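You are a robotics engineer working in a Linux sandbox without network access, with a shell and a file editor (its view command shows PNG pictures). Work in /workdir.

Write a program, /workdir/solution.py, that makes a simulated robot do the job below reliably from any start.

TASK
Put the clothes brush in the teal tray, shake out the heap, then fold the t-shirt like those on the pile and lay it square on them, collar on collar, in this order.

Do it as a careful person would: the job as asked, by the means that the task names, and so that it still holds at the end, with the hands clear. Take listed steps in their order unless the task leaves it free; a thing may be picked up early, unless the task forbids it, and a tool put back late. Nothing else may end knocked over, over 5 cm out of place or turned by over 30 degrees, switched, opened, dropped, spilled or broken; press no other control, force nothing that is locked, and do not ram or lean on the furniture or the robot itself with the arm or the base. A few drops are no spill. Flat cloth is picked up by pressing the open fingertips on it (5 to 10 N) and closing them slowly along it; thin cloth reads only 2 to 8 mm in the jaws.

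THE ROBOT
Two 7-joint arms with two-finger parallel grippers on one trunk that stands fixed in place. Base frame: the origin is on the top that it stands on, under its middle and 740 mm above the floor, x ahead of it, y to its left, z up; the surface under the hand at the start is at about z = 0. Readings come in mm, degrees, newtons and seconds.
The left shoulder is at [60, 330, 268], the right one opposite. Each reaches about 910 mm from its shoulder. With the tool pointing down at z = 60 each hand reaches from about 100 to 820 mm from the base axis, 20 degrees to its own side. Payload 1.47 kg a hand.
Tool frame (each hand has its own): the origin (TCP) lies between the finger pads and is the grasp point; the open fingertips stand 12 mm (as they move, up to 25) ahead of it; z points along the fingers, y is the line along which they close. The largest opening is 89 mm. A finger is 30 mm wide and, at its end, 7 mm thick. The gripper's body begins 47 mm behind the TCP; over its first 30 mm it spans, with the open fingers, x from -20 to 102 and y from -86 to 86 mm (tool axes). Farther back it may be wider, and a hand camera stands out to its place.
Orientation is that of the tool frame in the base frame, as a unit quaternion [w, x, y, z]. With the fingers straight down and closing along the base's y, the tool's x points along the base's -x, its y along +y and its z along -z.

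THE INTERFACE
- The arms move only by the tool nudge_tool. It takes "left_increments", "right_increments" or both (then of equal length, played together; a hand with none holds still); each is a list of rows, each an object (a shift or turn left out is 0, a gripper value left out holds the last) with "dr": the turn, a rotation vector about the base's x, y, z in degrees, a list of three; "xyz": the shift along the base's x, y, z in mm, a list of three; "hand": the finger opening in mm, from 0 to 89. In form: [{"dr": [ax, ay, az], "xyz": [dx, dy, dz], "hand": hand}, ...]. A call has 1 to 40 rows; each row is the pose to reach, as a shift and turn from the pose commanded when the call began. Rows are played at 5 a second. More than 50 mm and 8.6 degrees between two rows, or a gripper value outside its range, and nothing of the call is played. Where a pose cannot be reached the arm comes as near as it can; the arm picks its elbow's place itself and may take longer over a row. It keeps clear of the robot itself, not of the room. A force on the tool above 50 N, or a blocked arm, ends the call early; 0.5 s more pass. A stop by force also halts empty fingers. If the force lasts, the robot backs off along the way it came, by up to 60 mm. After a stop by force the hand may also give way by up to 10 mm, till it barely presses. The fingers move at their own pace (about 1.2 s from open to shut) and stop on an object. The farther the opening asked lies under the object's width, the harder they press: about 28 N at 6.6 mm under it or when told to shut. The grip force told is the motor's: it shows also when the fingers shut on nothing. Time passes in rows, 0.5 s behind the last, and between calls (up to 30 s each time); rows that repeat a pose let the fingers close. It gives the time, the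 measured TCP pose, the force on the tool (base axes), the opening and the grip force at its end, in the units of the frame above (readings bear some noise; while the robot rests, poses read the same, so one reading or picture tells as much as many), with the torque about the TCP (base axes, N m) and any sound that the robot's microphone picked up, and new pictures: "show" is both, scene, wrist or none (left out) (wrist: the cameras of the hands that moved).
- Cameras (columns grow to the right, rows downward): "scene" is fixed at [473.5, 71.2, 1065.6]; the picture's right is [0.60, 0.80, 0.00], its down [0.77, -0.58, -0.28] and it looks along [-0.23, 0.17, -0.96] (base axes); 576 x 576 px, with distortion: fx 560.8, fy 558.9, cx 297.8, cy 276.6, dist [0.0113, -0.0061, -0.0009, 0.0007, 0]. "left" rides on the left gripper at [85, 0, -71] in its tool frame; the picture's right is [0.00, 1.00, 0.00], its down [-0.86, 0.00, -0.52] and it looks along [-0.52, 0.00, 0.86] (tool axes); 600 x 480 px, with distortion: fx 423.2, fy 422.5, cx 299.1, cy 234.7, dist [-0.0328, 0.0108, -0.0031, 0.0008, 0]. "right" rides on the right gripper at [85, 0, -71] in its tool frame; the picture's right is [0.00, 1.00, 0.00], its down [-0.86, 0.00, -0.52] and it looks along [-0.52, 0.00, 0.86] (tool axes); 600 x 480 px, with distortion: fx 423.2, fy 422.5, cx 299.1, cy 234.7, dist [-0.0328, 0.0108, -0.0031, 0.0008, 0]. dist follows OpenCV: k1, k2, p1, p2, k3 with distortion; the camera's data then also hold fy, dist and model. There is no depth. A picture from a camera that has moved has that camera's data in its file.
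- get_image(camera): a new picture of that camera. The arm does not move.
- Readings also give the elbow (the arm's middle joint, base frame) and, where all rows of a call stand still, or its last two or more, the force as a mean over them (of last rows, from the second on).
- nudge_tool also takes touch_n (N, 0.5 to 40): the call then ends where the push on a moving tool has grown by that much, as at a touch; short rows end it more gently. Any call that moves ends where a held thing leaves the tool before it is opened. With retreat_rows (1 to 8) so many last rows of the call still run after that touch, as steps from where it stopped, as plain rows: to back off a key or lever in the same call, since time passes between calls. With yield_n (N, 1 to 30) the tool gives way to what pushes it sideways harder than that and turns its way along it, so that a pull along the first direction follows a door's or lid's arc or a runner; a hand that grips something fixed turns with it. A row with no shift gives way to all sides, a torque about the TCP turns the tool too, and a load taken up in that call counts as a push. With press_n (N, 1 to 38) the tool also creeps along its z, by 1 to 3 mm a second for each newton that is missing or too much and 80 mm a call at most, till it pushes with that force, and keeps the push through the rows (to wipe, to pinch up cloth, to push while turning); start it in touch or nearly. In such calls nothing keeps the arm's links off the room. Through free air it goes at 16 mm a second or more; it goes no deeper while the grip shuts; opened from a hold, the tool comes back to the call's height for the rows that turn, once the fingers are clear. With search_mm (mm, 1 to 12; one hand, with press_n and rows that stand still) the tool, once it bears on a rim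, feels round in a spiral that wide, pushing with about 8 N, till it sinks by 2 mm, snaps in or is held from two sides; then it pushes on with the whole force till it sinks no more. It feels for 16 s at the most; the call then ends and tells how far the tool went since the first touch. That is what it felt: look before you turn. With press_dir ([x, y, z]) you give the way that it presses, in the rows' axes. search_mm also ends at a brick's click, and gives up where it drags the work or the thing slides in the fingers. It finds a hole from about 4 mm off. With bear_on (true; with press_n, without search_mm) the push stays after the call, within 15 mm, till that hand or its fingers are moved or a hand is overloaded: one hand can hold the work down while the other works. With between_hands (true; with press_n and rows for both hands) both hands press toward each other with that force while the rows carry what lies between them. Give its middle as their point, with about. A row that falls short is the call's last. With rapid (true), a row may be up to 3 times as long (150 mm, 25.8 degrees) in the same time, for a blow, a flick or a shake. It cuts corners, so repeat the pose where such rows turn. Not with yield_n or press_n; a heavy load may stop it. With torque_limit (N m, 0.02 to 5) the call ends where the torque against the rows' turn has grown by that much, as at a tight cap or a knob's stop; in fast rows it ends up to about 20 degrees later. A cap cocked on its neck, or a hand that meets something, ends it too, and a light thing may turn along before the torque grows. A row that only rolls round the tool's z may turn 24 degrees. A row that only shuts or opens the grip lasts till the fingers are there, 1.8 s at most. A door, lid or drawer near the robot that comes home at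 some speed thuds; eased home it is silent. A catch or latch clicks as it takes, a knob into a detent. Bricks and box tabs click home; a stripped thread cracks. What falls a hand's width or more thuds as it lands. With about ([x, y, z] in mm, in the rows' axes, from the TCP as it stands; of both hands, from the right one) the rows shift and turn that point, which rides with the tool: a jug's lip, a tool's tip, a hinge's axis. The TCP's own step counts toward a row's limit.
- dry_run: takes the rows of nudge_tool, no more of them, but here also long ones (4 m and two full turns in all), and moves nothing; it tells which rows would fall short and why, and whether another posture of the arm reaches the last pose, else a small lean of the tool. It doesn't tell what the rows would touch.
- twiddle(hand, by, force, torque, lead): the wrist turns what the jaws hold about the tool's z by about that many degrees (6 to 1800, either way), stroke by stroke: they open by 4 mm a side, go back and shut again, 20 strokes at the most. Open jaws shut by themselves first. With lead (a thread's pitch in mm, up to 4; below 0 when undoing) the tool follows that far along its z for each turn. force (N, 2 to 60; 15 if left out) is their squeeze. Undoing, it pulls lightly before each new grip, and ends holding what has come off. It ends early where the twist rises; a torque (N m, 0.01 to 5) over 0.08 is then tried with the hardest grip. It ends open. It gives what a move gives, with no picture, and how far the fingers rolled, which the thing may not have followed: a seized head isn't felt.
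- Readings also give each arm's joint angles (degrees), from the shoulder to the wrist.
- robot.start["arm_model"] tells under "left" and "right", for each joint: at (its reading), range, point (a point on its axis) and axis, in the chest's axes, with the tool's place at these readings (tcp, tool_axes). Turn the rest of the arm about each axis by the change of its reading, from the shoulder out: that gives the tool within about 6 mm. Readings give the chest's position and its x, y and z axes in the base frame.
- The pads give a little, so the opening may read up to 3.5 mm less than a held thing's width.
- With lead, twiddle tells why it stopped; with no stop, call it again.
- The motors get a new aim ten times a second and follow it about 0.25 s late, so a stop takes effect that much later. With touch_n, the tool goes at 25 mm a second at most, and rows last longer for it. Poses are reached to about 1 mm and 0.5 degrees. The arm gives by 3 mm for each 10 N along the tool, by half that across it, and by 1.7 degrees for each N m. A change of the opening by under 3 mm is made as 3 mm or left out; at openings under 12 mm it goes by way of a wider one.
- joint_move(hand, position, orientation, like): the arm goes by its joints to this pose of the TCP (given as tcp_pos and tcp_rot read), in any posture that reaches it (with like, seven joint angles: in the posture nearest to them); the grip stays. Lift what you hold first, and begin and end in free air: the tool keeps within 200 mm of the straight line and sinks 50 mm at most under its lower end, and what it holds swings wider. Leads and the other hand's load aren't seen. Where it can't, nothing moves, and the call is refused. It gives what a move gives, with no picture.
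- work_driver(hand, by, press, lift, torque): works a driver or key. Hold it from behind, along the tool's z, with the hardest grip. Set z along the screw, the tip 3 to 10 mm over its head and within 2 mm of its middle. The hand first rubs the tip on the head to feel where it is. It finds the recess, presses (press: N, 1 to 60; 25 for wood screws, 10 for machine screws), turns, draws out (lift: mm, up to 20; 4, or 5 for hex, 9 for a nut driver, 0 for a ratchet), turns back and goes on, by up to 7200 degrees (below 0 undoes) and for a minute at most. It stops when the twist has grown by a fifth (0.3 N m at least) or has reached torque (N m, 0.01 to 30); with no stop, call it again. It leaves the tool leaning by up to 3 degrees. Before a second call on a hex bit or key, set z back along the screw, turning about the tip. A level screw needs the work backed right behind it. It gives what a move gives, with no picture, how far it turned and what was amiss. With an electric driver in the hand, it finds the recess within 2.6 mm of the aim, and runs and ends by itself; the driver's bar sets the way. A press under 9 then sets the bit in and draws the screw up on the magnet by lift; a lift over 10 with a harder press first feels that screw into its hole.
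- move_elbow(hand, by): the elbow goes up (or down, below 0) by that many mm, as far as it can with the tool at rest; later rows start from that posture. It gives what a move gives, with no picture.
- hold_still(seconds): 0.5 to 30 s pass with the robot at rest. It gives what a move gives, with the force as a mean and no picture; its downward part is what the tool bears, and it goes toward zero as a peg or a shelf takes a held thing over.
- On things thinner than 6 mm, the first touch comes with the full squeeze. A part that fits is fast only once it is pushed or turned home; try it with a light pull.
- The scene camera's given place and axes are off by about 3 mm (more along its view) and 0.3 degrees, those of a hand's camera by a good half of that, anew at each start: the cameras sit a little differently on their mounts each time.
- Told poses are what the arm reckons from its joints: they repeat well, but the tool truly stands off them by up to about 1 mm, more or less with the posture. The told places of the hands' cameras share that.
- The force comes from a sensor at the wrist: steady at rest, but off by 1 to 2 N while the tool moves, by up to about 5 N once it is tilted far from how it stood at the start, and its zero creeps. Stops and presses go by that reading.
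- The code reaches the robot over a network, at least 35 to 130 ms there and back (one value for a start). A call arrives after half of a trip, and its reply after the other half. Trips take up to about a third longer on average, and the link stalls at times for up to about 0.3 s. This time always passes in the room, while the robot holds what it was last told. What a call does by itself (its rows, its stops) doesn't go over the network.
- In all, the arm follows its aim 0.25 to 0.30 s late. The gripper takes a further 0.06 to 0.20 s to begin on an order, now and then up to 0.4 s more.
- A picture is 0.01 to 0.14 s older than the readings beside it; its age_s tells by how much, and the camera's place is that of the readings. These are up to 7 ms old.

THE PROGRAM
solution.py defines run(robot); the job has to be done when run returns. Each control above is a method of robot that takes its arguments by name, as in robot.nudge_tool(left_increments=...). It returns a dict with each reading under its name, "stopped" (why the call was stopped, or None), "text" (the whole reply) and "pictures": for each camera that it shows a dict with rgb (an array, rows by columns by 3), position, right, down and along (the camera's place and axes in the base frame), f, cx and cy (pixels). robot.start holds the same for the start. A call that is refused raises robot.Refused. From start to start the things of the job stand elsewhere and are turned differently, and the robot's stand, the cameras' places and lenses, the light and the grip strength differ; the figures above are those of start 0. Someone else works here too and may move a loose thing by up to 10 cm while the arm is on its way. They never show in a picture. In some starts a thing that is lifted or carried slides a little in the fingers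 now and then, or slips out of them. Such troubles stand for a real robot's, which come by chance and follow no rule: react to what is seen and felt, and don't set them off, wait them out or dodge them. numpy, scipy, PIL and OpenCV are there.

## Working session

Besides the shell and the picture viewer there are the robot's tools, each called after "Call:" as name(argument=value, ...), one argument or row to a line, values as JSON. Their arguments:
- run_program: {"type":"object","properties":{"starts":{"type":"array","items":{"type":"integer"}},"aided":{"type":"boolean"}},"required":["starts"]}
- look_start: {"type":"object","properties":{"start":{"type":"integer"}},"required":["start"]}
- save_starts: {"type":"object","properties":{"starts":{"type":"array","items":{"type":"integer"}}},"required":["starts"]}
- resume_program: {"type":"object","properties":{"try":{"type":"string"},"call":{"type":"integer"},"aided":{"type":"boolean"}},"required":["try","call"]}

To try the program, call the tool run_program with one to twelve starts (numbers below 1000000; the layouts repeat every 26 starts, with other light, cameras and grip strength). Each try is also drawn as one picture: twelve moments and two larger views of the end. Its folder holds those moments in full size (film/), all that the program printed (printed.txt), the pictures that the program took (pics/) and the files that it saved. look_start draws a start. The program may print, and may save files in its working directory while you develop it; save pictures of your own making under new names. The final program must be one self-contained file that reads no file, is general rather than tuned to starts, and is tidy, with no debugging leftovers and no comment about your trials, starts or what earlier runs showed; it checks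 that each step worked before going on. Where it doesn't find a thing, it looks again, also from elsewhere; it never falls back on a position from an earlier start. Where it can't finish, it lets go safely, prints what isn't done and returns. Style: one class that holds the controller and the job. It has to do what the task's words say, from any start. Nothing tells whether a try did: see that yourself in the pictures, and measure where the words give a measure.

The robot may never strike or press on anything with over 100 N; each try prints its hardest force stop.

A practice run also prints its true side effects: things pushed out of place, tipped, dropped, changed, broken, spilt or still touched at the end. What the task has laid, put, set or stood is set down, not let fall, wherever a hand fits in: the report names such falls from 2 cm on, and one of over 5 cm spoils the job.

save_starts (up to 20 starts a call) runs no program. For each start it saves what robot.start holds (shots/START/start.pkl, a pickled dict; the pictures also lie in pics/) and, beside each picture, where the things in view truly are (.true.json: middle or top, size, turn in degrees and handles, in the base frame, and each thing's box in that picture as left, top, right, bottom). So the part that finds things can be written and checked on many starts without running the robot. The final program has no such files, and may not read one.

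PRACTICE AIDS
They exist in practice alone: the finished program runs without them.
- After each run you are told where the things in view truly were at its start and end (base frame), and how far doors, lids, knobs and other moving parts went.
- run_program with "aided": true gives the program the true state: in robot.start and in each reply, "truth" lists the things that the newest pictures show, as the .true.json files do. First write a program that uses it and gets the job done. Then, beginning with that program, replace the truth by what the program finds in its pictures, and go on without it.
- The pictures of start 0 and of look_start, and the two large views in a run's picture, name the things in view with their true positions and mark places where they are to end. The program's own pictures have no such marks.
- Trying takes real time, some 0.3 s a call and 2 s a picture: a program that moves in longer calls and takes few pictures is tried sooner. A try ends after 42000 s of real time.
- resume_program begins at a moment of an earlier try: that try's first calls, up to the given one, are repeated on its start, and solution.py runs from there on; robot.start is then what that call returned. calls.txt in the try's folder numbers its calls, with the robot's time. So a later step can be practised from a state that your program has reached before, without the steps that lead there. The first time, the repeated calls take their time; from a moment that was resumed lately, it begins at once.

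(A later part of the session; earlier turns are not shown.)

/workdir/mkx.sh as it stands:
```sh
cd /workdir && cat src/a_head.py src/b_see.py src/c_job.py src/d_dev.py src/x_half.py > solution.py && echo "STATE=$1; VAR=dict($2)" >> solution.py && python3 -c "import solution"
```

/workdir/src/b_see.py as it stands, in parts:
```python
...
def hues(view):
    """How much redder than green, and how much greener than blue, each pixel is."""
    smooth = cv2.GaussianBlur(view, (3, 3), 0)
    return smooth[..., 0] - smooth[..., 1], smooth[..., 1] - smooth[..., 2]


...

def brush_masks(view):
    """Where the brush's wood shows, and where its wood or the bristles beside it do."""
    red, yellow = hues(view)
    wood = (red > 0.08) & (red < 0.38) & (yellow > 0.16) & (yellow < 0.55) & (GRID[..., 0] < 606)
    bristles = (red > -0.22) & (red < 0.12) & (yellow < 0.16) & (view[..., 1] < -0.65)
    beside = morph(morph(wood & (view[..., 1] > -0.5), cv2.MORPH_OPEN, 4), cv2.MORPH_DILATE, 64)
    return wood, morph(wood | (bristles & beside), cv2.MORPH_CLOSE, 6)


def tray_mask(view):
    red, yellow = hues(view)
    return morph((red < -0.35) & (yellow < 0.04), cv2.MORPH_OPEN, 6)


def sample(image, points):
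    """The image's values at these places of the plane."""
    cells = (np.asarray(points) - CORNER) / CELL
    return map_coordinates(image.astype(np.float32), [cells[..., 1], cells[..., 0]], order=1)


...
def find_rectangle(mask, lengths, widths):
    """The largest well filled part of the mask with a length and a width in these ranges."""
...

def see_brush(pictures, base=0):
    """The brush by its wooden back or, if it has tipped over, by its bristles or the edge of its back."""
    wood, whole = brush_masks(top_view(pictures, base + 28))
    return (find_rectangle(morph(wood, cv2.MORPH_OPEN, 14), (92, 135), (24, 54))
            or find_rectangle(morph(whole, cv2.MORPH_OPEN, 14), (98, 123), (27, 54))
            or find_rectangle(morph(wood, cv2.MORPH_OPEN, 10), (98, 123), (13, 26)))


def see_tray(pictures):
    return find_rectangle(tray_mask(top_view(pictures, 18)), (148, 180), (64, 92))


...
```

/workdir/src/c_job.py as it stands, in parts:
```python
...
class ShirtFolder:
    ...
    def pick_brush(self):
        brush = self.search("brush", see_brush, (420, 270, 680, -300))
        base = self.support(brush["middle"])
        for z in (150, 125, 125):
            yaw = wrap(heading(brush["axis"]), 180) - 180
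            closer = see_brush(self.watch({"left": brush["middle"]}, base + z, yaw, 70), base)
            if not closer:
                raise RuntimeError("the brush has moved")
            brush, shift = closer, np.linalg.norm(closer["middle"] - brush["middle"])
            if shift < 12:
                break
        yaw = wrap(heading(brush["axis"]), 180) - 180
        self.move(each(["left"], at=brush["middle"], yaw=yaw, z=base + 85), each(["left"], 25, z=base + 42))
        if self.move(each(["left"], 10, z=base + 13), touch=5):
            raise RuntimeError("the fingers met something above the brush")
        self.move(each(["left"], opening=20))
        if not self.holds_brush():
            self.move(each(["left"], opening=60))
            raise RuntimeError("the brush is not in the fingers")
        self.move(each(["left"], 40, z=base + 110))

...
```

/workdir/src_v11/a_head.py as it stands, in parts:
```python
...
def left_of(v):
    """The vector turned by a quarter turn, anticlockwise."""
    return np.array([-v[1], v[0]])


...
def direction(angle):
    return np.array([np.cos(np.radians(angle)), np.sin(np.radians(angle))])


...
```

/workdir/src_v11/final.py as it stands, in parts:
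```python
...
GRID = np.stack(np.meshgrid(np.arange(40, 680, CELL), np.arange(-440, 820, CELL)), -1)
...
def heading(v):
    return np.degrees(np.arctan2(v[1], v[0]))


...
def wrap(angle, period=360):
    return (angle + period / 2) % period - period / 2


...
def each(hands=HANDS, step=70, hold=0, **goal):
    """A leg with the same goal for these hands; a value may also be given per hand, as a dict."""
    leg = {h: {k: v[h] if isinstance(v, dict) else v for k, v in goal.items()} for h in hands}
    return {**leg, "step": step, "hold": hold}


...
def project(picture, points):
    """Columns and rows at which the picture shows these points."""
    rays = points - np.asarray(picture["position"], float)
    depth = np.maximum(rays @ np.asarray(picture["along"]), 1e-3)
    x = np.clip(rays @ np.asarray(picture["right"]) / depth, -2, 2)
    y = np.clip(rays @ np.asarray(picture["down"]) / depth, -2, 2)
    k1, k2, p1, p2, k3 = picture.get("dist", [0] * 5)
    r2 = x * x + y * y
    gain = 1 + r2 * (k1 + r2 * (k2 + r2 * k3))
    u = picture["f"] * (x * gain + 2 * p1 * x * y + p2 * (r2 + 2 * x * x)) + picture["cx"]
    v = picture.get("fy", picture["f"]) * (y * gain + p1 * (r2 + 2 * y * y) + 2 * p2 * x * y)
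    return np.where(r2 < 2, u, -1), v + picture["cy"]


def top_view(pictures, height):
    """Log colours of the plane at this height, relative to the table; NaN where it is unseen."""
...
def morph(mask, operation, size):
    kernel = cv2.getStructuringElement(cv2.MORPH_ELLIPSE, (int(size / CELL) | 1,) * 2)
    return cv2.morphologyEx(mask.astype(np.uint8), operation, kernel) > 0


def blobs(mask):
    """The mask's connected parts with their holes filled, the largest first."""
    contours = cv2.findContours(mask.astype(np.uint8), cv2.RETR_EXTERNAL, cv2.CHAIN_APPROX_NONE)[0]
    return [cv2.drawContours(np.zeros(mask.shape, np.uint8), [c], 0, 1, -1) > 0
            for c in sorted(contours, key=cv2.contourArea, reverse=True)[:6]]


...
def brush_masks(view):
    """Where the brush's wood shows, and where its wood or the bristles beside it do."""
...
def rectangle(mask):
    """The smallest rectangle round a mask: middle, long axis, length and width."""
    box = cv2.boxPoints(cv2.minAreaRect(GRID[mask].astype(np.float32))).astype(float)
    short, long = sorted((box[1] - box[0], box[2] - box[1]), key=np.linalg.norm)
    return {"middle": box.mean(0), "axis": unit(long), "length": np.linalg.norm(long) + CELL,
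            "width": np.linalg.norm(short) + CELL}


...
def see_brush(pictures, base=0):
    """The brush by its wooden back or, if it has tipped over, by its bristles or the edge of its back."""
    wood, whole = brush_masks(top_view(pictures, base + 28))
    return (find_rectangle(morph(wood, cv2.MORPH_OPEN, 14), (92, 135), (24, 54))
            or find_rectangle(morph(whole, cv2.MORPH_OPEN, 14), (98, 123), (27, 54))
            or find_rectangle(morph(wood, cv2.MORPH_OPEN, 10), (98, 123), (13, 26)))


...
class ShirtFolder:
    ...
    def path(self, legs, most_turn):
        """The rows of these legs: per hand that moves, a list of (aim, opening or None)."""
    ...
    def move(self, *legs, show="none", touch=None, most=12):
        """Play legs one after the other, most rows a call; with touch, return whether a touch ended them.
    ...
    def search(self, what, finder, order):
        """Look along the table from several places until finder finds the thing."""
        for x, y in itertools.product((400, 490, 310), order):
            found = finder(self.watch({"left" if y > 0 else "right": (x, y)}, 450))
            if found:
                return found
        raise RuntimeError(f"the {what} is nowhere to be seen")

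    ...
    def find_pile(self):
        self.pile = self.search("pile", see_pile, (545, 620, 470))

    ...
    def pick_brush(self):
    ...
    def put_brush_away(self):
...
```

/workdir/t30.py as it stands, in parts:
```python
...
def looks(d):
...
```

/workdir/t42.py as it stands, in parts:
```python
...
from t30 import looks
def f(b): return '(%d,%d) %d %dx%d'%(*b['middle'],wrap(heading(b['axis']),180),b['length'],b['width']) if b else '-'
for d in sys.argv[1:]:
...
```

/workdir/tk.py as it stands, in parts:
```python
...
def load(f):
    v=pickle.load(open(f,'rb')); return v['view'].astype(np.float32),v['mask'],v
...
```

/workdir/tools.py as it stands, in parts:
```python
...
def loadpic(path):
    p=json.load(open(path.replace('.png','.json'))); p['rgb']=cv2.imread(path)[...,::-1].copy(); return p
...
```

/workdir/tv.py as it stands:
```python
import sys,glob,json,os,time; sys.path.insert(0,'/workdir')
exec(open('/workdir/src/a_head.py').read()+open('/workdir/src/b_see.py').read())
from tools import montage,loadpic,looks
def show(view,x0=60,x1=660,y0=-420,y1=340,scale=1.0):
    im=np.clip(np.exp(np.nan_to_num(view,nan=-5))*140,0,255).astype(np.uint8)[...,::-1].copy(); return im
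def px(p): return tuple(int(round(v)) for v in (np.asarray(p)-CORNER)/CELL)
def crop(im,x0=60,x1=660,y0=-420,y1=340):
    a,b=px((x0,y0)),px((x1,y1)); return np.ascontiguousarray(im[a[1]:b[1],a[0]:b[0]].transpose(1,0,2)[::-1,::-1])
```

```bash
cd /workdir && cp src_v11/final.py solution.py; python3 - <<'E'
from tv import *
def f(b): return '(%d,%d) %d %dx%d'%(*b['middle'],wrap(heading(b['axis']),180),b['length'],b['width']) if b else '-'
ims=[]
for n,c in ((165,(274,69)),(169,(424,729))):
    fs=sorted(glob.glob(f'runs/030_start{n}/pics/*_left.png')+glob.glob(f'runs/030_start{n}/pics/*_right.png'))
    fs=[g for g in fs if int(os.path.basename(g)[:3])>13][:16]
    for g in fs:
        p=loadpic(g); v=top_view([p],28); wood,whole=brush_masks(v); keep=np.linalg.norm(GRID-c,axis=-1)<90
        R=[rectangle(b[0]) if b else None for b in (blobs(morph(m&keep,cv2.MORPH_OPEN,k)) for m,k in ((wood,14),(whole,14),(wood,10)))]
        print(n,os.path.basename(g),np.round(p['position']),f(see_brush([p])),'||',*map(f,R),sep='  ')
    for g in fs[:10]:
        im=cv2.resize(cv2.imread(g),None,fx=.6,fy=.6); cv2.putText(im,str(n)+' '+os.path.basename(g)[:5],(4,20),0,.7,(0,255,255),2); ims.append(im)
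cv2.imwrite('tmp/b160.png',np.vstack([np.hstack(ims[i:i+5]) for i in range(0,len(ims),5)]))
E
```

```text
165  018_right.png  [ 370. -386.  587.]  -  ||  (274,45) -32 99x18  (275,53) -44 126x43  (279,43) -27 112x25
165  019_left.png  [400. 632. 544.]  (279,86) -29 111x38  ||  -  (279,86) -29 111x38  (310,80) -33 53x16
165  021_left.png  [401. 765. 545.]  (279,93) -15 110x53  ||  (303,92) -37 69x18  (279,93) -15 110x53  (286,101) -33 113x23
165  022_left.png  [399. 506. 545.]  -  ||  (348,76) 45 13x13  (312,62) 45 33x33  (337,68) 30 42x14
165  023_left.png  [401. 356. 544.]  -  ||  (352,67) 0 22x20  (312,59) 23 34x33  (350,68) 0 26x22
165  025_left.png  [400. 767. 544.]  (277,89) -25 110x47  ||  (303,92) -38 65x19  (277,89) -25 110x47  (297,96) -36 84x20
165  026_left.png  [354.  54. 246.]  -  ||  -  -  -
165  028_left.png  [400. 766. 544.]  (278,89) -26 112x49  ||  (302,93) -34 72x17  (278,89) -26 112x49  (285,101) -29 113x20
165  029_left.png  [401. 506. 545.]  -  ||  -  (311,63) -53 35x32  (327,62) 0 16x14
165  030_left.png  [400. 356. 545.]  -  ||  (353,68) -26 23x18  (328,64) 21 71x34  (349,68) 0 28x22
165  032_left.png  [400. 766. 545.]  -  ||  (301,94) -36 78x19  (280,92) -17 112x52  (301,94) -39 79x22
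165  033_right.png  [ 400. -386.  546.]  -  ||  (284,40) -20 90x31  (289,44) -26 97x36  (285,40) -22 101x31
165  034_left.png  [490. 506. 544.]  -  ||  -  -  (347,73) 26 23x12
165  036_left.png  [490. 356. 545.]  -  ||  (355,67) 45 17x17  (313,57) 63 27x24  (353,67) -90 20x20
165  037_left.png  [476. 756. 552.]  -  ||  -  -  -
165  038_right.png  [ 490. -386.  547.]  -  ||  -  -  (318,18) 0 14x10
169  018_right.png  [ 369. -385.  587.]  -  ||  -  -  -
169  019_left.png  [401. 630. 544.]  -  ||  -  -  -
169  020_left.png  [401. 766. 545.]  -  ||  (431,721) -26 90x19  (434,716) 0 90x54  (429,722) -26 95x19
169  022_left.png  [401. 505. 545.]  -  ||  -  -  -
169  023_left.png  [402. 355. 544.]  -  ||  -  -  -
169  024_left.png  [401. 767. 544.]  (427,723) -26 99x19  ||  (429,722) -26 95x19  (432,717) 0 94x56  (427,723) -26 99x19
169  026_left.png  [505. 685. 245.]  -  ||  (463,703) -26 23x17  (465,707) -90 44x40  (462,704) -26 27x18
169  027_left.png  [401. 765. 545.]  (427,723) -26 99x19  ||  (430,722) -26 93x19  (433,717) 0 92x56  (427,723) -26 99x19
169  029_left.png  [402. 506. 545.]  -  ||  -  -  -
169  030_left.png  [400. 355. 545.]  -  ||  -  -  -
169  031_left.png  [401. 766. 544.]  (426,723) -26 98x19  ||  (428,722) -26 94x19  (432,717) 0 94x56  (426,723) -26 98x19
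169  033_left.png  [504. 685. 245.]  -  ||  (460,706) -26 32x18  (464,708) -90 46x42  (459,706) -26 33x18
169  034_left.png  [401. 766. 544.]  -  ||  (431,721) -26 88x19  (435,717) 0 88x52  (431,721) -26 90x19
169  036_left.png  [401. 506. 544.]  -  ||  -  -  -
169  037_left.png  [401. 355. 545.]  -  ||  -  -  -
169  038_left.png  [402. 765. 546.]  (427,723) -26 99x19  ||  (429,722) -26 95x19  (433,717) 0 96x56  (427,723) -26 99x19
```

View /workdir/tmp/b160.png

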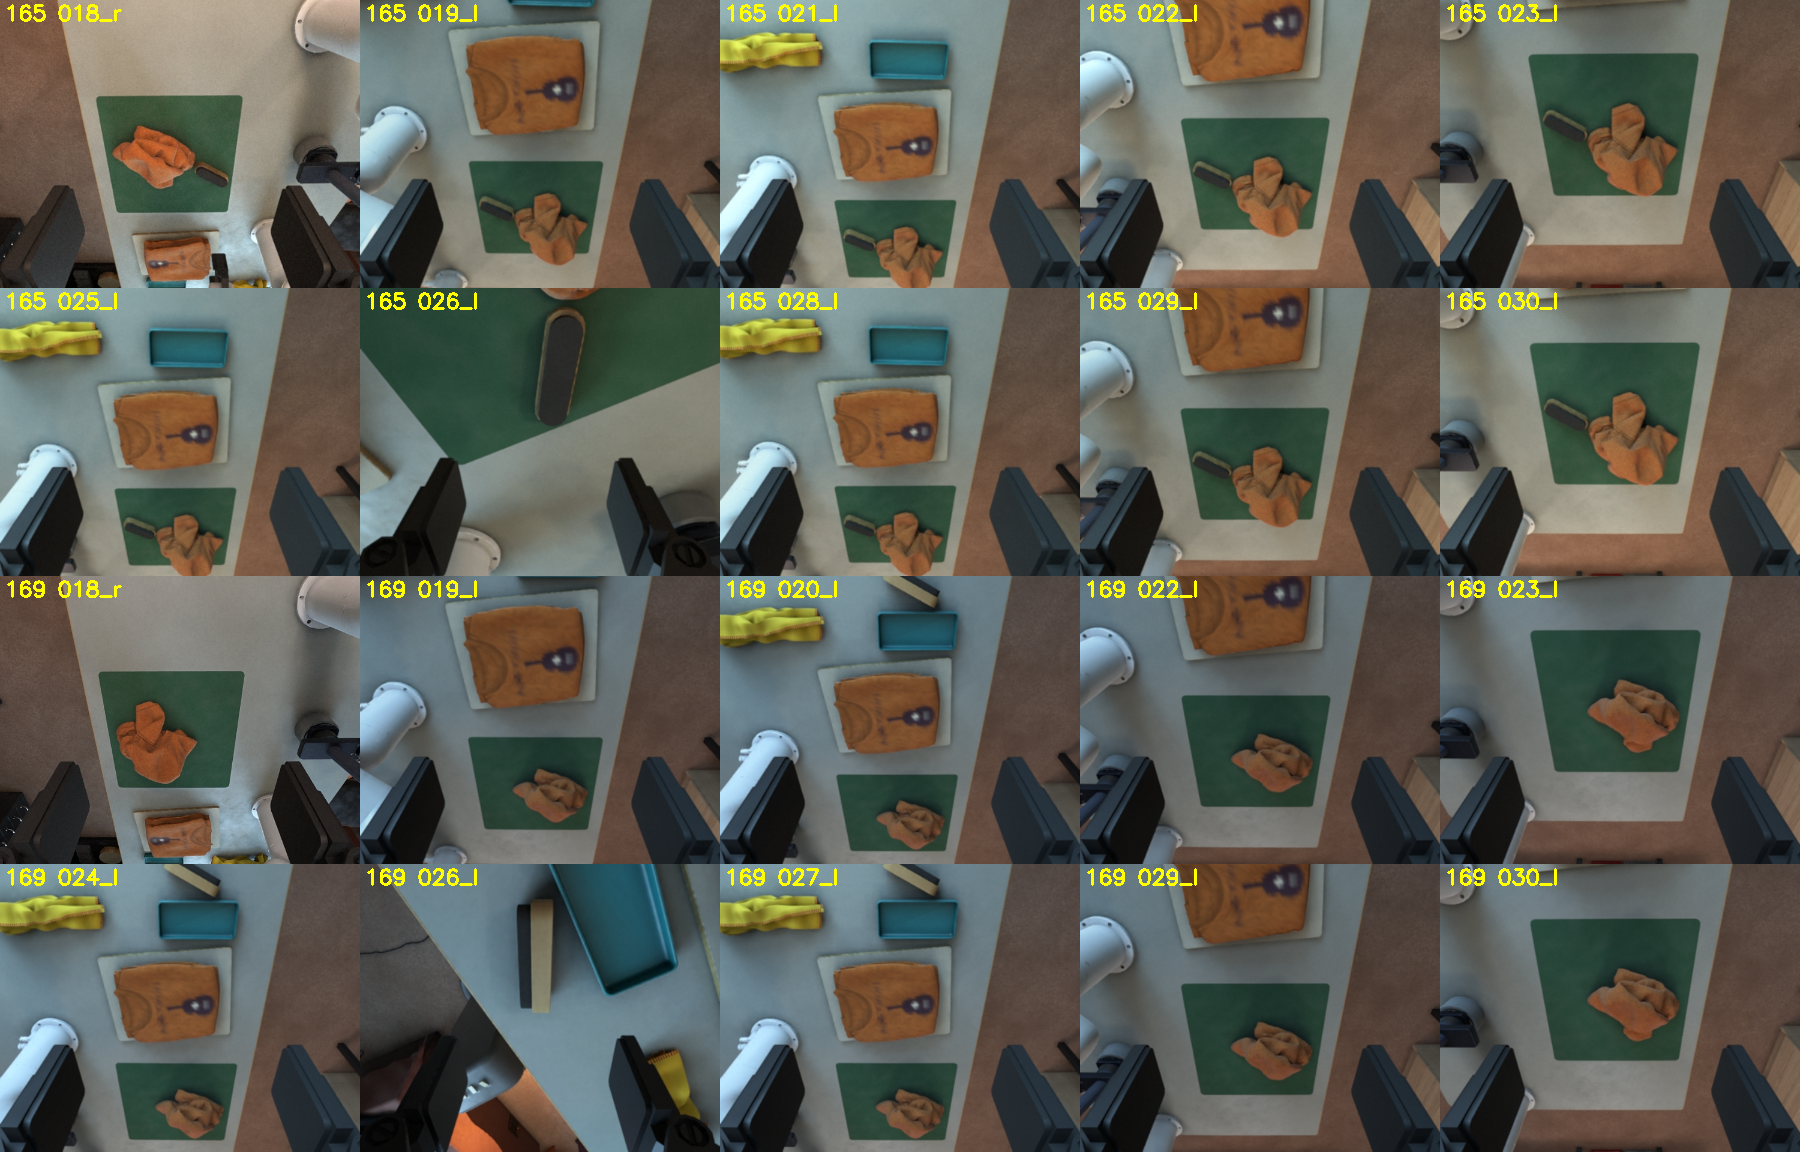

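```bash
cd /workdir && python3 - <<'E'
from tv import *
ims=[]
for n,c,ang,names in ((165,(274,69),-32,('022','026')),(169,(424,729),-27,('024','026'))):
  for k in names:
    p=loadpic(f'runs/030_start{n}/pics/{k}_left.png'); v=top_view([p],28); r,y=hues(v); u=direction(ang); c=np.array(c,float)
    print(n,k)
    print('  '+' | '.join('%d: %.2f %.2f %.2f'%(a,*[np.median(sample(np.nan_to_num(m),c+a*left_of(u)+np.linspace(-30,30,9)[:,None]*u)) for m in (r,y,v[...,1])]) for a in range(-24,25,4)))
    wood,whole=brush_masks(v); im=show(v); a=im.copy(); a[whole]=(255,0,0); a[wood]=(0,255,255)
    ims.append(np.vstack([cv2.resize(crop(i,c[0]-130,c[0]+130,c[1]-90,min(c[1]+90,818))[:130,:88],None,fx=3,fy=3) for i in (im,a)]))
cv2.imwrite('tmp/b160.png',np.hstack(ims))
E
```

```text
165 022
  -24: -0.32 0.24 -0.68 | -20: -0.31 0.24 -0.70 | -16: -0.26 0.22 -0.75 | -12: -0.14 0.13 -0.90 | -8: -0.00 0.02 -1.08 | -4: 0.06 -0.03 -1.11 | 0: 0.07 -0.04 -1.11 | 4: 0.07 -0.05 -1.12 | 8: 0.06 -0.05 -1.13 | 12: 0.04 -0.06 -1.10 | 16: -0.06 -0.10 -1.14 | 20: -0.11 -0.09 -1.19 | 24: 0.01 0.08 -0.97
165 026
  -24: -0.30 0.25 -0.70 | -20: -0.30 0.26 -0.75 | -16: -0.27 0.27 -0.81 | -12: -0.08 0.26 -0.81 | -8: 0.09 0.02 -1.04 | -4: 0.03 -0.06 -1.04 | 0: 0.03 -0.06 -1.04 | 4: 0.03 -0.06 -1.05 | 8: 0.03 -0.07 -1.05 | 12: 0.03 -0.07 -1.07 | 16: 0.01 -0.06 -1.04 | 20: -0.00 0.08 -0.56 | 24: -0.35 0.07 -0.87
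169 024
  -24: -0.03 -0.04 -0.55 | -20: -0.01 -0.03 -0.60 | -16: 0.03 0.01 -0.66 | -12: 0.15 0.17 -0.14 | -8: 0.17 0.24 0.03 | -4: 0.18 0.24 0.03 | 0: 0.18 0.25 0.01 | 4: 0.15 0.20 -0.04 | 8: 0.00 0.00 -1.00 | 12: -0.04 -0.09 -1.01 | 16: -0.07 -0.10 -0.90 | 20: 0.00 0.00 -0.18 | 24: 0.00 0.00 0.00
169 026
  -24: -0.06 -0.12 -0.28 | -20: -0.02 -0.10 -0.39 | -16: 0.04 -0.04 -0.54 | -12: 0.15 0.12 0.18 | -8: 0.16 0.13 0.22 | -4: 0.15 0.13 0.22 | 0: 0.15 0.13 0.20 | 4: 0.10 0.06 0.08 | 8: -0.04 -0.14 -0.88 | 12: -0.05 -0.16 -0.85 | 16: -0.09 -0.17 -0.58 | 20: -0.11 -0.16 0.03 | 24: -0.10 -0.16 0.10
```

View /workdir/tmp/b160.png

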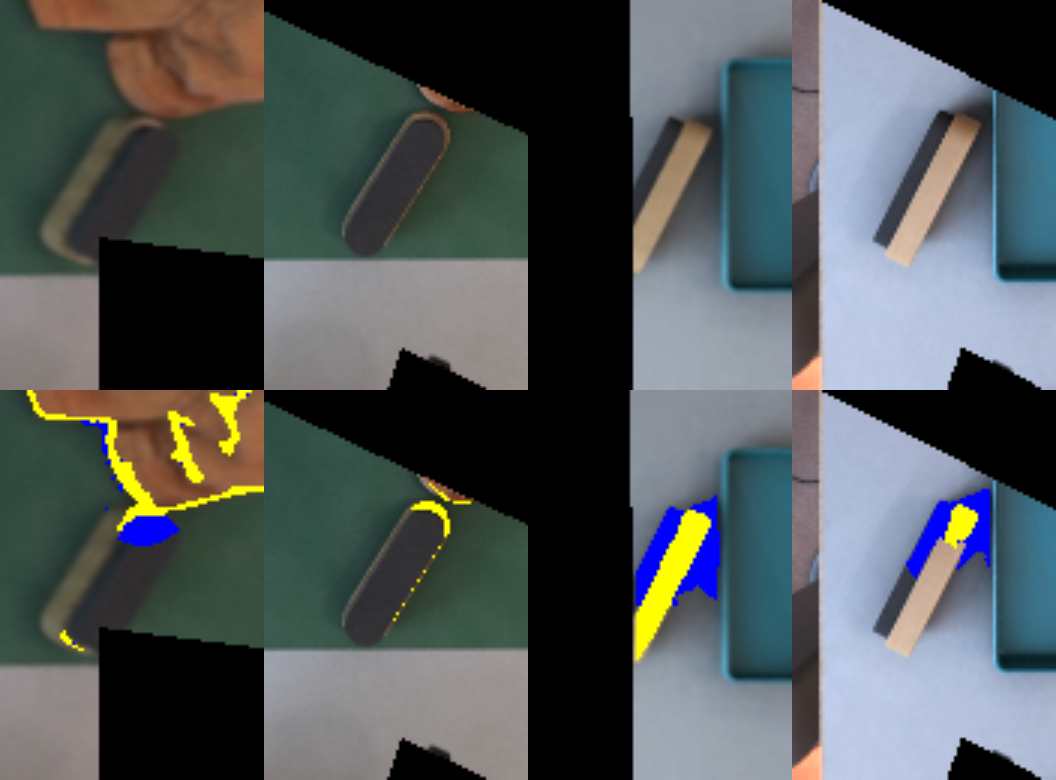

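```bash
cd /workdir && python3 - <<'E'
p='src/b_see.py'; s=open(p).read()
old=s[s.index('def brush_masks(view):'):s.index('def tray_mask(view):')]
new='''def brush_masks(view):
    """Where the brush's wood shows clearly, where it shows at least faintly, and where its bristles do."""
    red, yellow = hues(view)
    on_table = GRID[..., 0] < 606
    faint = (red > 0.08) & (red < 0.38) & (red + yellow > 0.23) & (yellow > 0.08) & (yellow < 0.55) & on_table
    bristles = (red > -0.22) & (red < 0.12) & (yellow < 0.16) & (view[..., 1] < -0.75) & on_table
    return faint & (yellow > 0.16), faint, bristles


'''
s=s.replace(old,new)
old=s[s.index('def see_brush('):s.index('def see_tray(')]
new='''def see_brush(pictures, base=0):
    """The brush by its wooden back or, if it has tipped over, by the back's edge or by its bristles."""
    wood, faint, bristles = brush_masks(top_view(pictures, base + 28))
    return (find_rectangle(morph(wood, cv2.MORPH_OPEN, 14), (92, 135), (24, 54))
            or find_rectangle(morph(morph(faint | bristles, cv2.MORPH_CLOSE, 6), cv2.MORPH_OPEN, 14), (98, 123), (27, 54))
            or find_rectangle(morph(faint, cv2.MORPH_OPEN, 10), (98, 123), (13, 40))
            or find_rectangle(morph(bristles, cv2.MORPH_OPEN, 14), (92, 115), (22, 45)))


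'''
s=s.replace(old,new); open(p,'w').write(s)
p='src/c_job.py'; s=open(p).read()
a='(420, 270, 680, -300)'; assert s.count(a)==1; s=s.replace(a,'(420, 270, 680, 760, -300)'); open(p,'w').write(s)
E
cat > t42.py <<'E'
from tv import *
from t30 import looks
def f(b): return '(%d,%d) %d %dx%d'%(*b['middle'],wrap(heading(b['axis']),180),b['length'],b['width']) if b else '-'
for d in sys.argv[1:]:
    lk=looks(d); first=os.path.basename(lk[0][0]) if lk else '034'
    s=[]
    for g in sorted(glob.glob(d+'/pics/*_left.png')+glob.glob(d+'/pics/*_right.png')):
        n=os.path.basename(g)
        if n>=first: break
        if n[:3]=='000': continue
        p=loadpic(g); wood,faint,br=brush_masks(top_view([p],28))
        a=find_rectangle(morph(wood,cv2.MORPH_OPEN,14),(92,135),(24,54))
        keep=np.linalg.norm(GRID-a['middle'],axis=-1)>75 if a else True
        faint,br=faint&keep,br&keep
        R=[find_rectangle(morph(morph(faint|br,cv2.MORPH_CLOSE,6),cv2.MORPH_OPEN,14),(98,123),(27,54)),find_rectangle(morph(faint,cv2.MORPH_OPEN,10),(98,123),(13,40)),find_rectangle(morph(br,cv2.MORPH_OPEN,14),(92,115),(22,45))]
        if any(R): s.append('%s z%d %s / '%(n[:5],p['position'][2],f(a))+' / '.join(map(f,R)))
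    if s: print(d[5:],'\n      '.join(s),flush=True)
E
(python3 t42.py runs/030_start* runs/029_start* > tmp/o1.txt & python3 t42.py runs/028_start* runs/019_start* > tmp/o2.txt; wait); cat tmp/o1.txt tmp/o2.txt
```

```text
030_start156 007_l z244 (486,249) -16 112x35 / - / (367,337) 0 108x28 / -
      023_l z244 - / (449,294) 31 110x39 / (445,297) 25 108x21 / -
030_start158 002_r z586 - / - / (452,572) -2 102x15 / (53,-24) -90 98x28
      023_r z586 (439,212) -7 109x51 / - / - / (54,-24) -90 98x30
      024_l z545 - / - / (439,227) -12 108x24 / (443,254) -12 101x34
      027_l z545 - / (443,239) -12 107x47 / (440,226) -11 107x21 / (443,250) -12 100x26
      028_l z245 - / (444,231) -12 110x35 / (443,225) -11 110x24 / -
030_start163 002_r z586 - / - / - / (52,-26) -90 94x26
      020_l z544 - / (439,654) -22 112x34 / (441,658) -21 109x23 / -
      024_l z544 - / (439,654) -21 110x32 / (441,658) -21 109x23 / -
      026_l z245 - / (439,652) -22 112x34 / (440,657) -21 111x20 / -
      030_l z544 - / (439,654) -21 111x33 / (441,659) -21 108x23 / -
030_start165 018_r z586 - / - / - / (276,73) -32 102x31
      019_l z544 - / (276,82) -31 111x50 / - / (274,77) -31 103x41
      021_l z544 - / - / - / (271,80) -32 96x43
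      022_l z545 - / (276,75) -28 113x43 / - / (274,75) -32 103x40
      023_l z544 - / (278,71) -30 113x39 / - / (274,74) -32 102x37
      025_l z543 - / - / - / (274,78) -32 104x42
      026_l z245 - / (280,69) -32 110x30 / - / (276,72) -32 101x29
      028_l z544 - / - / - / (274,79) -32 104x42
      029_l z545 - / (276,76) -30 111x44 / - / -
      030_l z545 - / - / - / (273,74) -31 102x38
      032_l z544 - / - / - / (274,78) -33 103x43
      033_r z545 - / - / - / (277,72) -30 98x31
030_start169 002_r z586 - / - / - / (52,-26) -90 106x26
      018_r z586 - / - / - / (52,-32) -90 94x26
      024_l z544 - / - / (427,723) -26 99x20 / -
      026_l z245 - / - / (427,722) -26 106x19 / -
      027_l z544 - / - / (427,723) -26 100x21 / -
      031_l z544 - / - / (427,723) -26 99x20 / -
      033_l z244 - / - / (427,722) -26 106x19 / -
029_start156 007_l z244 (487,250) -16 112x35 / - / (366,337) 0 102x28 / -
029_start158 002_r z586 - / - / (452,572) -2 102x15 / (53,-24) -90 98x28
029_start159 002_r z586 - / - / (397,590) 2 98x14 / -
029_start160 015_l z544 - / (489,196) 53 108x43 / (498,189) 52 108x22 / (483,204) 54 102x23
      016_l z544 - / (489,194) 55 106x39 / (496,188) 52 106x22 / -
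      019_l z245 - / (493,195) 53 108x31 / (497,192) 53 108x21 / -
      022_l z544 - / (489,196) 54 108x42 / (498,188) 52 106x22 / (483,204) 54 102x22
      023_l z544 - / (489,194) 54 107x38 / (497,189) 52 107x22 / -
      026_l z244 - / (492,195) 54 108x31 / (497,192) 53 108x21 / -
      028_l z544 - / (489,195) 54 109x42 / (498,188) 52 107x22 / (483,203) 55 104x22
      030_l z545 - / (489,193) 54 106x38 / (497,188) 51 106x23 / -
      032_l z244 - / (492,195) 54 109x31 / (497,192) 53 109x20 / -
029_start161 005_l z545 (520,258) -5 97x52 / - / (521,382) 84 100x19 / -
029_start168 002_r z586 - / - / - / (53,-25) -90 96x28
      003_l z544 (514,268) -4 113x46 / - / (518,391) 80 99x18 / -
      014_l z325 - / (133,418) 5 100x30 / - / (133,418) 5 100x30
029_start176 014_l z323 - / - / - / (107,700) -18 92x28
028_start144 007_l z245 (463,262) -16 114x38 / (395,332) 3 100x29 / - / -
028_start151 002_r z585 - / - / - / (52,-22) -90 94x26
028_start153 002_r z585 - / - / (427,406) 15 98x26 / -
019_start116 002_r z586 - / - / (469,559) -10 102x17 / (54,-24) -90 94x30
019_start120 014_l z325 - / - / (455,326) 11 114x21 / -
```

```bash
cd /workdir && python3 - <<'E'
p='src/b_see.py'; s=open(p).read()
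a='    on_table = GRID[..., 0] < 606\n    faint'; assert s.count(a)==1
s=s.replace(a,'    on_table = (GRID[..., 0] > 140) & (GRID[..., 0] < 606)\n    faint')
a='''    return (find_rectangle(morph(wood, cv2.MORPH_OPEN, 14), (92, 135), (24, 54))
            or find_rectangle(morph(morph(faint | bristles, cv2.MORPH_CLOSE, 6), cv2.MORPH_OPEN, 14), (98, 123), (27, 54))
'''
assert s.count(a)==1
s=s.replace(a,'''    both = morph(faint | bristles, cv2.MORPH_CLOSE, 6)
    return (find_rectangle(morph(wood, cv2.MORPH_OPEN, 14), (92, 135), (24, 54))
            or find_rectangle(morph(both, cv2.MORPH_OPEN, 14), (98, 123), (27, 54))
''')
open(p,'w').write(s)
E
python3 mkfinal.py && cp src/*.py src_v11/ && cp solution.py src_v11/final.py && diff src_v10/final.py solution.py; cat >> solution.py <<'E'


# ---- practice experiment: brush step only, after a tilted drop
import os
class Timed(ShirtFolder):
    def watch(s,*a,**k):
        if s.reading['t']>105: raise KeyError('experiment over: too long')
        return super().watch(*a,**k)
def run(robot):
    j=Timed(robot); n=int(os.getcwd().split('start')[-1])
    j.watch({"right": (370,-300)}); j.find_pile(); tray=j.search("tray", see_tray, (680,760,590))
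    for _ in range(3):
        with contextlib.suppress(RuntimeError):
            j.pick_brush(); break
    m=j.pile['middle']
    at,z,lean={156:((m[0]+60,m[1]-185),70,-62),158:((m[0]+30,m[1]-180),70,55),161:((m[0]-20,m[1]+40),112,-70),172:((m[0],m[1]-40),115,62),
               165:((280,170),110,-75),169:(((m[0]+tray['middle'][0])/2,730),70,62)}[n]
    j.move(each(["left"],z=170),each(["left"],at=at,yaw=-180,z=170,lean=(0,lean)),each(["left"],40,z=z,lean=(0,lean)))
    j.move(each(["left"],opening=80)); j.move(each(["left"],z=220))
    try: j.put_brush_away(); out='in tray'
    except RuntimeError as e: out=str(e)
    raise KeyError('experiment over: '+out)
E
python3 -c "import solution"
```

```text
231c231,232
< def brush_mask(view):
---
> def brush_masks(view):
>     """Where the brush's wood shows clearly, where it shows at least faintly, and where its bristles do."""
233,234c234,237
<     wood = (red > 0.08) & (red < 0.38) & (yellow > 0.16) & (yellow < 0.55)
<     return morph(wood & (GRID[..., 0] < 606), cv2.MORPH_OPEN, 14)
---
>     on_table = (GRID[..., 0] > 140) & (GRID[..., 0] < 606)
>     faint = (red > 0.08) & (red < 0.38) & (red + yellow > 0.23) & (yellow > 0.08) & (yellow < 0.55) & on_table
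>     bristles = (red > -0.22) & (red < 0.12) & (yellow < 0.16) & (view[..., 1] < -0.75) & on_table
>     return faint & (yellow > 0.16), faint, bristles
267c270,276
<     return find_rectangle(brush_mask(top_view(pictures, base + 28)), (92, 135), (24, 54))
---
>     """The brush by its wooden back or, if it has tipped over, by the back's edge or by its bristles."""
>     wood, faint, bristles = brush_masks(top_view(pictures, base + 28))
>     both = morph(faint | bristles, cv2.MORPH_CLOSE, 6)
>     return (find_rectangle(morph(wood, cv2.MORPH_OPEN, 14), (92, 135), (24, 54))
>             or find_rectangle(morph(both, cv2.MORPH_OPEN, 14), (98, 123), (27, 54))
>             or find_rectangle(morph(faint, cv2.MORPH_OPEN, 10), (98, 123), (13, 40))
>             or find_rectangle(morph(bristles, cv2.MORPH_OPEN, 14), (92, 115), (22, 45)))
644c653
<         return 28 < self.reading["left_opening"] < 42
---
>         return 23 < self.reading["left_opening"] < 42
647c656
<         brush = self.search("brush", see_brush, (420, 270, 680, -300))
---
>         brush = self.search("brush", see_brush, (420, 270, 680, 760, -300))
661c670
<         self.move(each(["left"], opening=25))
---
>         self.move(each(["left"], opening=20))
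```

Call:
run_program(
  starts=[156,158,161,165,169,172],
  aided=true,
)

```text
start 156: the program crashed; ended at 62 s after 32 calls; force stops 0; side effects: none; picture: runs/031_start156/film.png
truly, at the start (base frame, mm): clothes brush middle [487.0, 251.0, 15.0], turned 73.0 degrees; teal tray top [361.0, 646.0, 4.0], turned 85.0 degrees; orange t-shirt middle [438.0, 11.0, 37.0], its own corners (two of the hem, then the upper outer ends) [[521.0, 2.0, 2.0], [430.0, -15.0, 2.0], [420.0, 113.0, 1.0], [495.0, -63.0, 1.0]], the middle of its top edge [342.0, 75.0, 2.0], 17% lying open; folded orange t-shirt middle [374.0, 460.0, 40.0], turned 91.0 degrees; folded orange t-shirt middle [377.0, 456.0, 19.0], turned 88.0 degrees; shirt board middle [377.0, 458.0, 5.0], turned 90.0 degrees; teal tray middle [361.0, 646.0, 10.0], turned 85.0 degrees
truly, at the end (base frame, mm): clothes brush middle [361.0, 644.0, 19.0], turned 86.0 degrees; teal tray top [361.0, 646.0, 4.0], turned 85.0 degrees; orange t-shirt middle [438.0, 11.0, 37.0], its own corners (two of the hem, then the upper outer ends) [[521.0, 2.0, 2.0], [430.0, -15.0, 2.0], [420.0, 113.0, 1.0], [495.0, -63.0, 1.0]], the middle of its top edge [342.0, 75.0, 2.0], 17% lying open
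Traceback (most recent call last):
  File "solution.py", line 1162, in run
    raise KeyError('experiment over: '+out)
KeyError: 'experiment over: in tray'

start 158: the program crashed; ended at 51 s after 28 calls; force stops 0; side effects: none; picture: runs/031_start158/film.png
truly, at the start (base frame, mm): clothes brush middle [510.0, 261.0, 15.0], turned 85.0 degrees; teal tray top [432.0, 641.0, 4.0], turned 110.0 degrees; orange t-shirt middle [441.0, 43.0, 38.0], its own corners (two of the hem, then the upper outer ends) [[417.0, 99.0, 4.0], [460.0, 57.0, 2.0], [427.0, -77.0, 1.0], [371.0, 48.0, 1.0]], the middle of its top edge [438.0, 18.0, 68.0], 16% lying open; folded orange t-shirt middle [392.0, 434.0, 40.0], turned 91.0 degrees; folded orange t-shirt middle [395.0, 430.0, 19.0], turned 89.0 degrees; shirt board middle [395.0, 433.0, 5.0], turned 90.0 degrees; teal tray middle [432.0, 641.0, 10.0], turned 110.0 degrees; yellow duster middle [118.0, 658.0, 22.0], its own corners [[-4.0, 639.0, 21.0], [58.0, 664.0, 0.0], [226.0, 642.0, 2.0], [251.0, 664.0, 25.0]], 20% lying open
truly, at the end (base frame, mm): clothes brush middle [430.0, 639.0, 21.0], turned 110.0 degrees; teal tray top [432.0, 641.0, 4.0], turned 110.0 degrees; orange t-shirt middle [441.0, 43.0, 38.0], its own corners (two of the hem, then the upper outer ends) [[417.0, 99.0, 4.0], [460.0, 57.0, 2.0], [427.0, -77.0, 1.0], [371.0, 48.0, 1.0]], the middle of its top edge [438.0, 18.0, 68.0], 16% lying open
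Traceback (most recent call last):
  File "solution.py", line 1162, in run
    raise KeyError('experiment over: '+out)
KeyError: 'experiment over: in tray'

start 161: the program crashed; ended at 49 s after 27 calls; force stops 0; side effects: none; picture: runs/031_start161/film.png
truly, at the start (base frame, mm): clothes brush middle [532.0, 249.0, 15.0], turned 85.0 degrees; teal tray top [407.0, 647.0, 4.0], turned 61.0 degrees; orange t-shirt middle [432.0, 29.0, 37.0], its own corners (two of the hem, then the upper outer ends) [[349.0, 38.0, 2.0], [440.0, 55.0, 2.0], [450.0, -73.0, 1.0], [375.0, 103.0, 1.0]], the middle of its top edge [528.0, -35.0, 2.0], 17% lying open; folded orange t-shirt middle [400.0, 431.0, 40.0], turned 90.0 degrees; folded orange t-shirt middle [403.0, 428.0, 19.0], turned 88.0 degrees; shirt board middle [403.0, 430.0, 5.0], turned 89.0 degrees; teal tray middle [407.0, 647.0, 10.0], turned 61.0 degrees
truly, at the end (base frame, mm): clothes brush middle [409.0, 648.0, 19.0], turned 61.0 degrees; teal tray top [407.0, 647.0, 4.0], turned 61.0 degrees; orange t-shirt middle [432.0, 29.0, 37.0], its own corners (two of the hem, then the upper outer ends) [[349.0, 38.0, 2.0], [440.0, 55.0, 2.0], [450.0, -73.0, 1.0], [375.0, 103.0, 1.0]], the middle of its top edge [528.0, -35.0, 2.0], 17% lying open
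Traceback (most recent call last):
  File "solution.py", line 1162, in run
    raise KeyError('experiment over: '+out)
KeyError: 'experiment over: in tray'

start 165: the program crashed; ended at 52 s after 27 calls; force stops 0; side effects: none; picture: runs/031_start165/film.png
truly, at the start (base frame, mm): clothes brush middle [504.0, 257.0, 15.0], turned 64.0 degrees; teal tray top [421.0, 638.0, 4.0], turned 88.0 degrees; orange t-shirt middle [429.0, -3.0, 38.0], its own corners (two of the hem, then the upper outer ends) [[453.0, -59.0, 4.0], [410.0, -17.0, 2.0], [443.0, 117.0, 1.0], [499.0, -8.0, 1.0]], the middle of its top edge [432.0, 22.0, 68.0], 16% lying open; folded orange t-shirt middle [372.0, 447.0, 40.0], turned 94.0 degrees; folded orange t-shirt middle [371.0, 441.0, 19.0], turned 92.0 degrees; shirt board middle [374.0, 446.0, 5.0], turned 93.0 degrees; teal tray middle [421.0, 638.0, 10.0], turned 88.0 degrees; yellow duster middle [118.0, 658.0, 22.0], its own corners [[-4.0, 639.0, 21.0], [58.0, 664.0, 0.0], [226.0, 642.0, 2.0], [251.0, 664.0, 25.0]], 20% lying open
truly, at the end (base frame, mm): clothes brush middle [419.0, 638.0, 19.0], turned -90.0 degrees; teal tray top [421.0, 638.0, 4.0], turned 88.0 degrees; orange t-shirt middle [429.0, -3.0, 38.0], its own corners (two of the hem, then the upper outer ends) [[453.0, -59.0, 4.0], [410.0, -17.0, 2.0], [443.0, 117.0, 1.0], [499.0, -8.0, 1.0]], the middle of its top edge [432.0, 22.0, 68.0], 16% lying open
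Traceback (most recent call last):
  File "solution.py", line 1162, in run
    raise KeyError('experiment over: '+out)
KeyError: 'experiment over: in tray'

start 169: the program crashed; ended at 106 s after 52 calls; force stops 0; side effects: none; picture: runs/031_start169/film.png
truly, at the start (base frame, mm): clothes brush middle [536.0, 264.0, 15.0], turned 69.0 degrees; teal tray top [435.0, 645.0, 4.0], turned 90.0 degrees; orange t-shirt middle [441.0, 43.0, 38.0], its own corners (two of the hem, then the upper outer ends) [[417.0, 99.0, 4.0], [460.0, 57.0, 2.0], [427.0, -77.0, 1.0], [371.0, 48.0, 1.0]], the middle of its top edge [438.0, 18.0, 68.0], 16% lying open; folded orange t-shirt middle [371.0, 456.0, 40.0], turned 96.0 degrees; folded orange t-shirt middle [370.0, 449.0, 19.0], turned 94.0 degrees; shirt board middle [373.0, 456.0, 5.0], turned 95.0 degrees; teal tray middle [435.0, 645.0, 10.0], turned 90.0 degrees
truly, at the end (base frame, mm): clothes brush middle [430.0, 742.0, 15.0], turned 73.0 degrees; teal tray top [435.0, 645.0, 4.0], turned 90.0 degrees; orange t-shirt middle [441.0, 43.0, 38.0], its own corners (two of the hem, then the upper outer ends) [[417.0, 99.0, 4.0], [460.0, 57.0, 2.0], [427.0, -77.0, 1.0], [371.0, 48.0, 1.0]], the middle of its top edge [438.0, 18.0, 68.0], 16% lying open
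Traceback (most recent call last):
  File "solution.py", line 1160, in run
    try: j.put_brush_away(); out='in tray'
         ~~~~~~~~~~~~~~~~^^
  File "solution.py", line 698, in put_brush_away
    self.pick_brush()
    ~~~~~~~~~~~~~~~^^
  File "solution.py", line 656, in pick_brush
    brush = self.search("brush", see_brush, (420, 270, 680, 760, -300))
  File "solution.py", line 639, in search
    found = finder(self.watch({"left" if y > 0 else "right": (x, y)}, 450))
                   ~~~~~~~~~~^^^^^^^^^^^^^^^^^^^^^^^^^^^^^^^^^^^^^^^^^^^^^
  File "solution.py", line 1147, in watch
    if s.reading['t']>105: raise KeyError('experiment over: too long')
                           ^^^^^^^^^^^^^^^^^^^^^^^^^^^^^^^^^^^^^^^^^^^
KeyError: 'experiment over: too long'

start 172: the program crashed; ended at 49 s after 27 calls; force stops 0; side effects: none; picture: runs/031_start172/film.png
truly, at the start (base frame, mm): clothes brush middle [463.0, 247.0, 15.0], turned 83.0 degrees; teal tray top [432.0, 650.0, 4.0], turned 83.0 degrees; orange t-shirt middle [441.0, 43.0, 38.0], its own corners (two of the hem, then the upper outer ends) [[417.0, 99.0, 4.0], [460.0, 57.0, 2.0], [427.0, -77.0, 1.0], [371.0, 48.0, 1.0]], the middle of its top edge [438.0, 18.0, 68.0], 16% lying open; folded orange t-shirt middle [428.0, 441.0, 40.0], turned 98.0 degrees; folded orange t-shirt middle [428.0, 432.0, 19.0], turned 96.0 degrees; shirt board middle [431.0, 441.0, 5.0], turned 97.0 degrees; teal tray middle [432.0, 650.0, 10.0], turned 83.0 degrees
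truly, at the end (base frame, mm): clothes brush middle [432.0, 648.0, 19.0], turned 82.0 degrees; teal tray top [432.0, 650.0, 4.0], turned 83.0 degrees; orange t-shirt middle [441.0, 43.0, 38.0], its own corners (two of the hem, then the upper outer ends) [[417.0, 99.0, 4.0], [460.0, 57.0, 2.0], [427.0, -77.0, 1.0], [371.0, 48.0, 1.0]], the middle of its top edge [438.0, 18.0, 68.0], 16% lying open
Traceback (most recent call last):
  File "solution.py", line 1162, in run
    raise KeyError('experiment over: '+out)
KeyError: 'experiment over: in tray'
```

```bash
cd /workdir && cp src_v11/final.py solution.py; python3 - <<'E'
import cv2,glob,json,os,numpy as np
rows=[]
for d in sorted(glob.glob('runs/031_start*')):
    fs=sorted(glob.glob(d+'/pics/*_left.png')); z=[json.load(open(f[:-3]+'json'))['position'][2] for f in fs]
    close=[f for f,h in zip(fs,z) if h<310]
    r=[]
    for f in (close[-1],fs[-1]):
        im=cv2.resize(cv2.imread(f),None,fx=.55,fy=.55); cv2.putText(im,d[-3:]+' '+os.path.basename(f)[:3],(4,20),0,.7,(0,255,255),2); r.append(im)
    rows.append(np.vstack(r))
cv2.imwrite('tmp/b160.png',np.hstack(rows))
E
```

```text
(no output)
```

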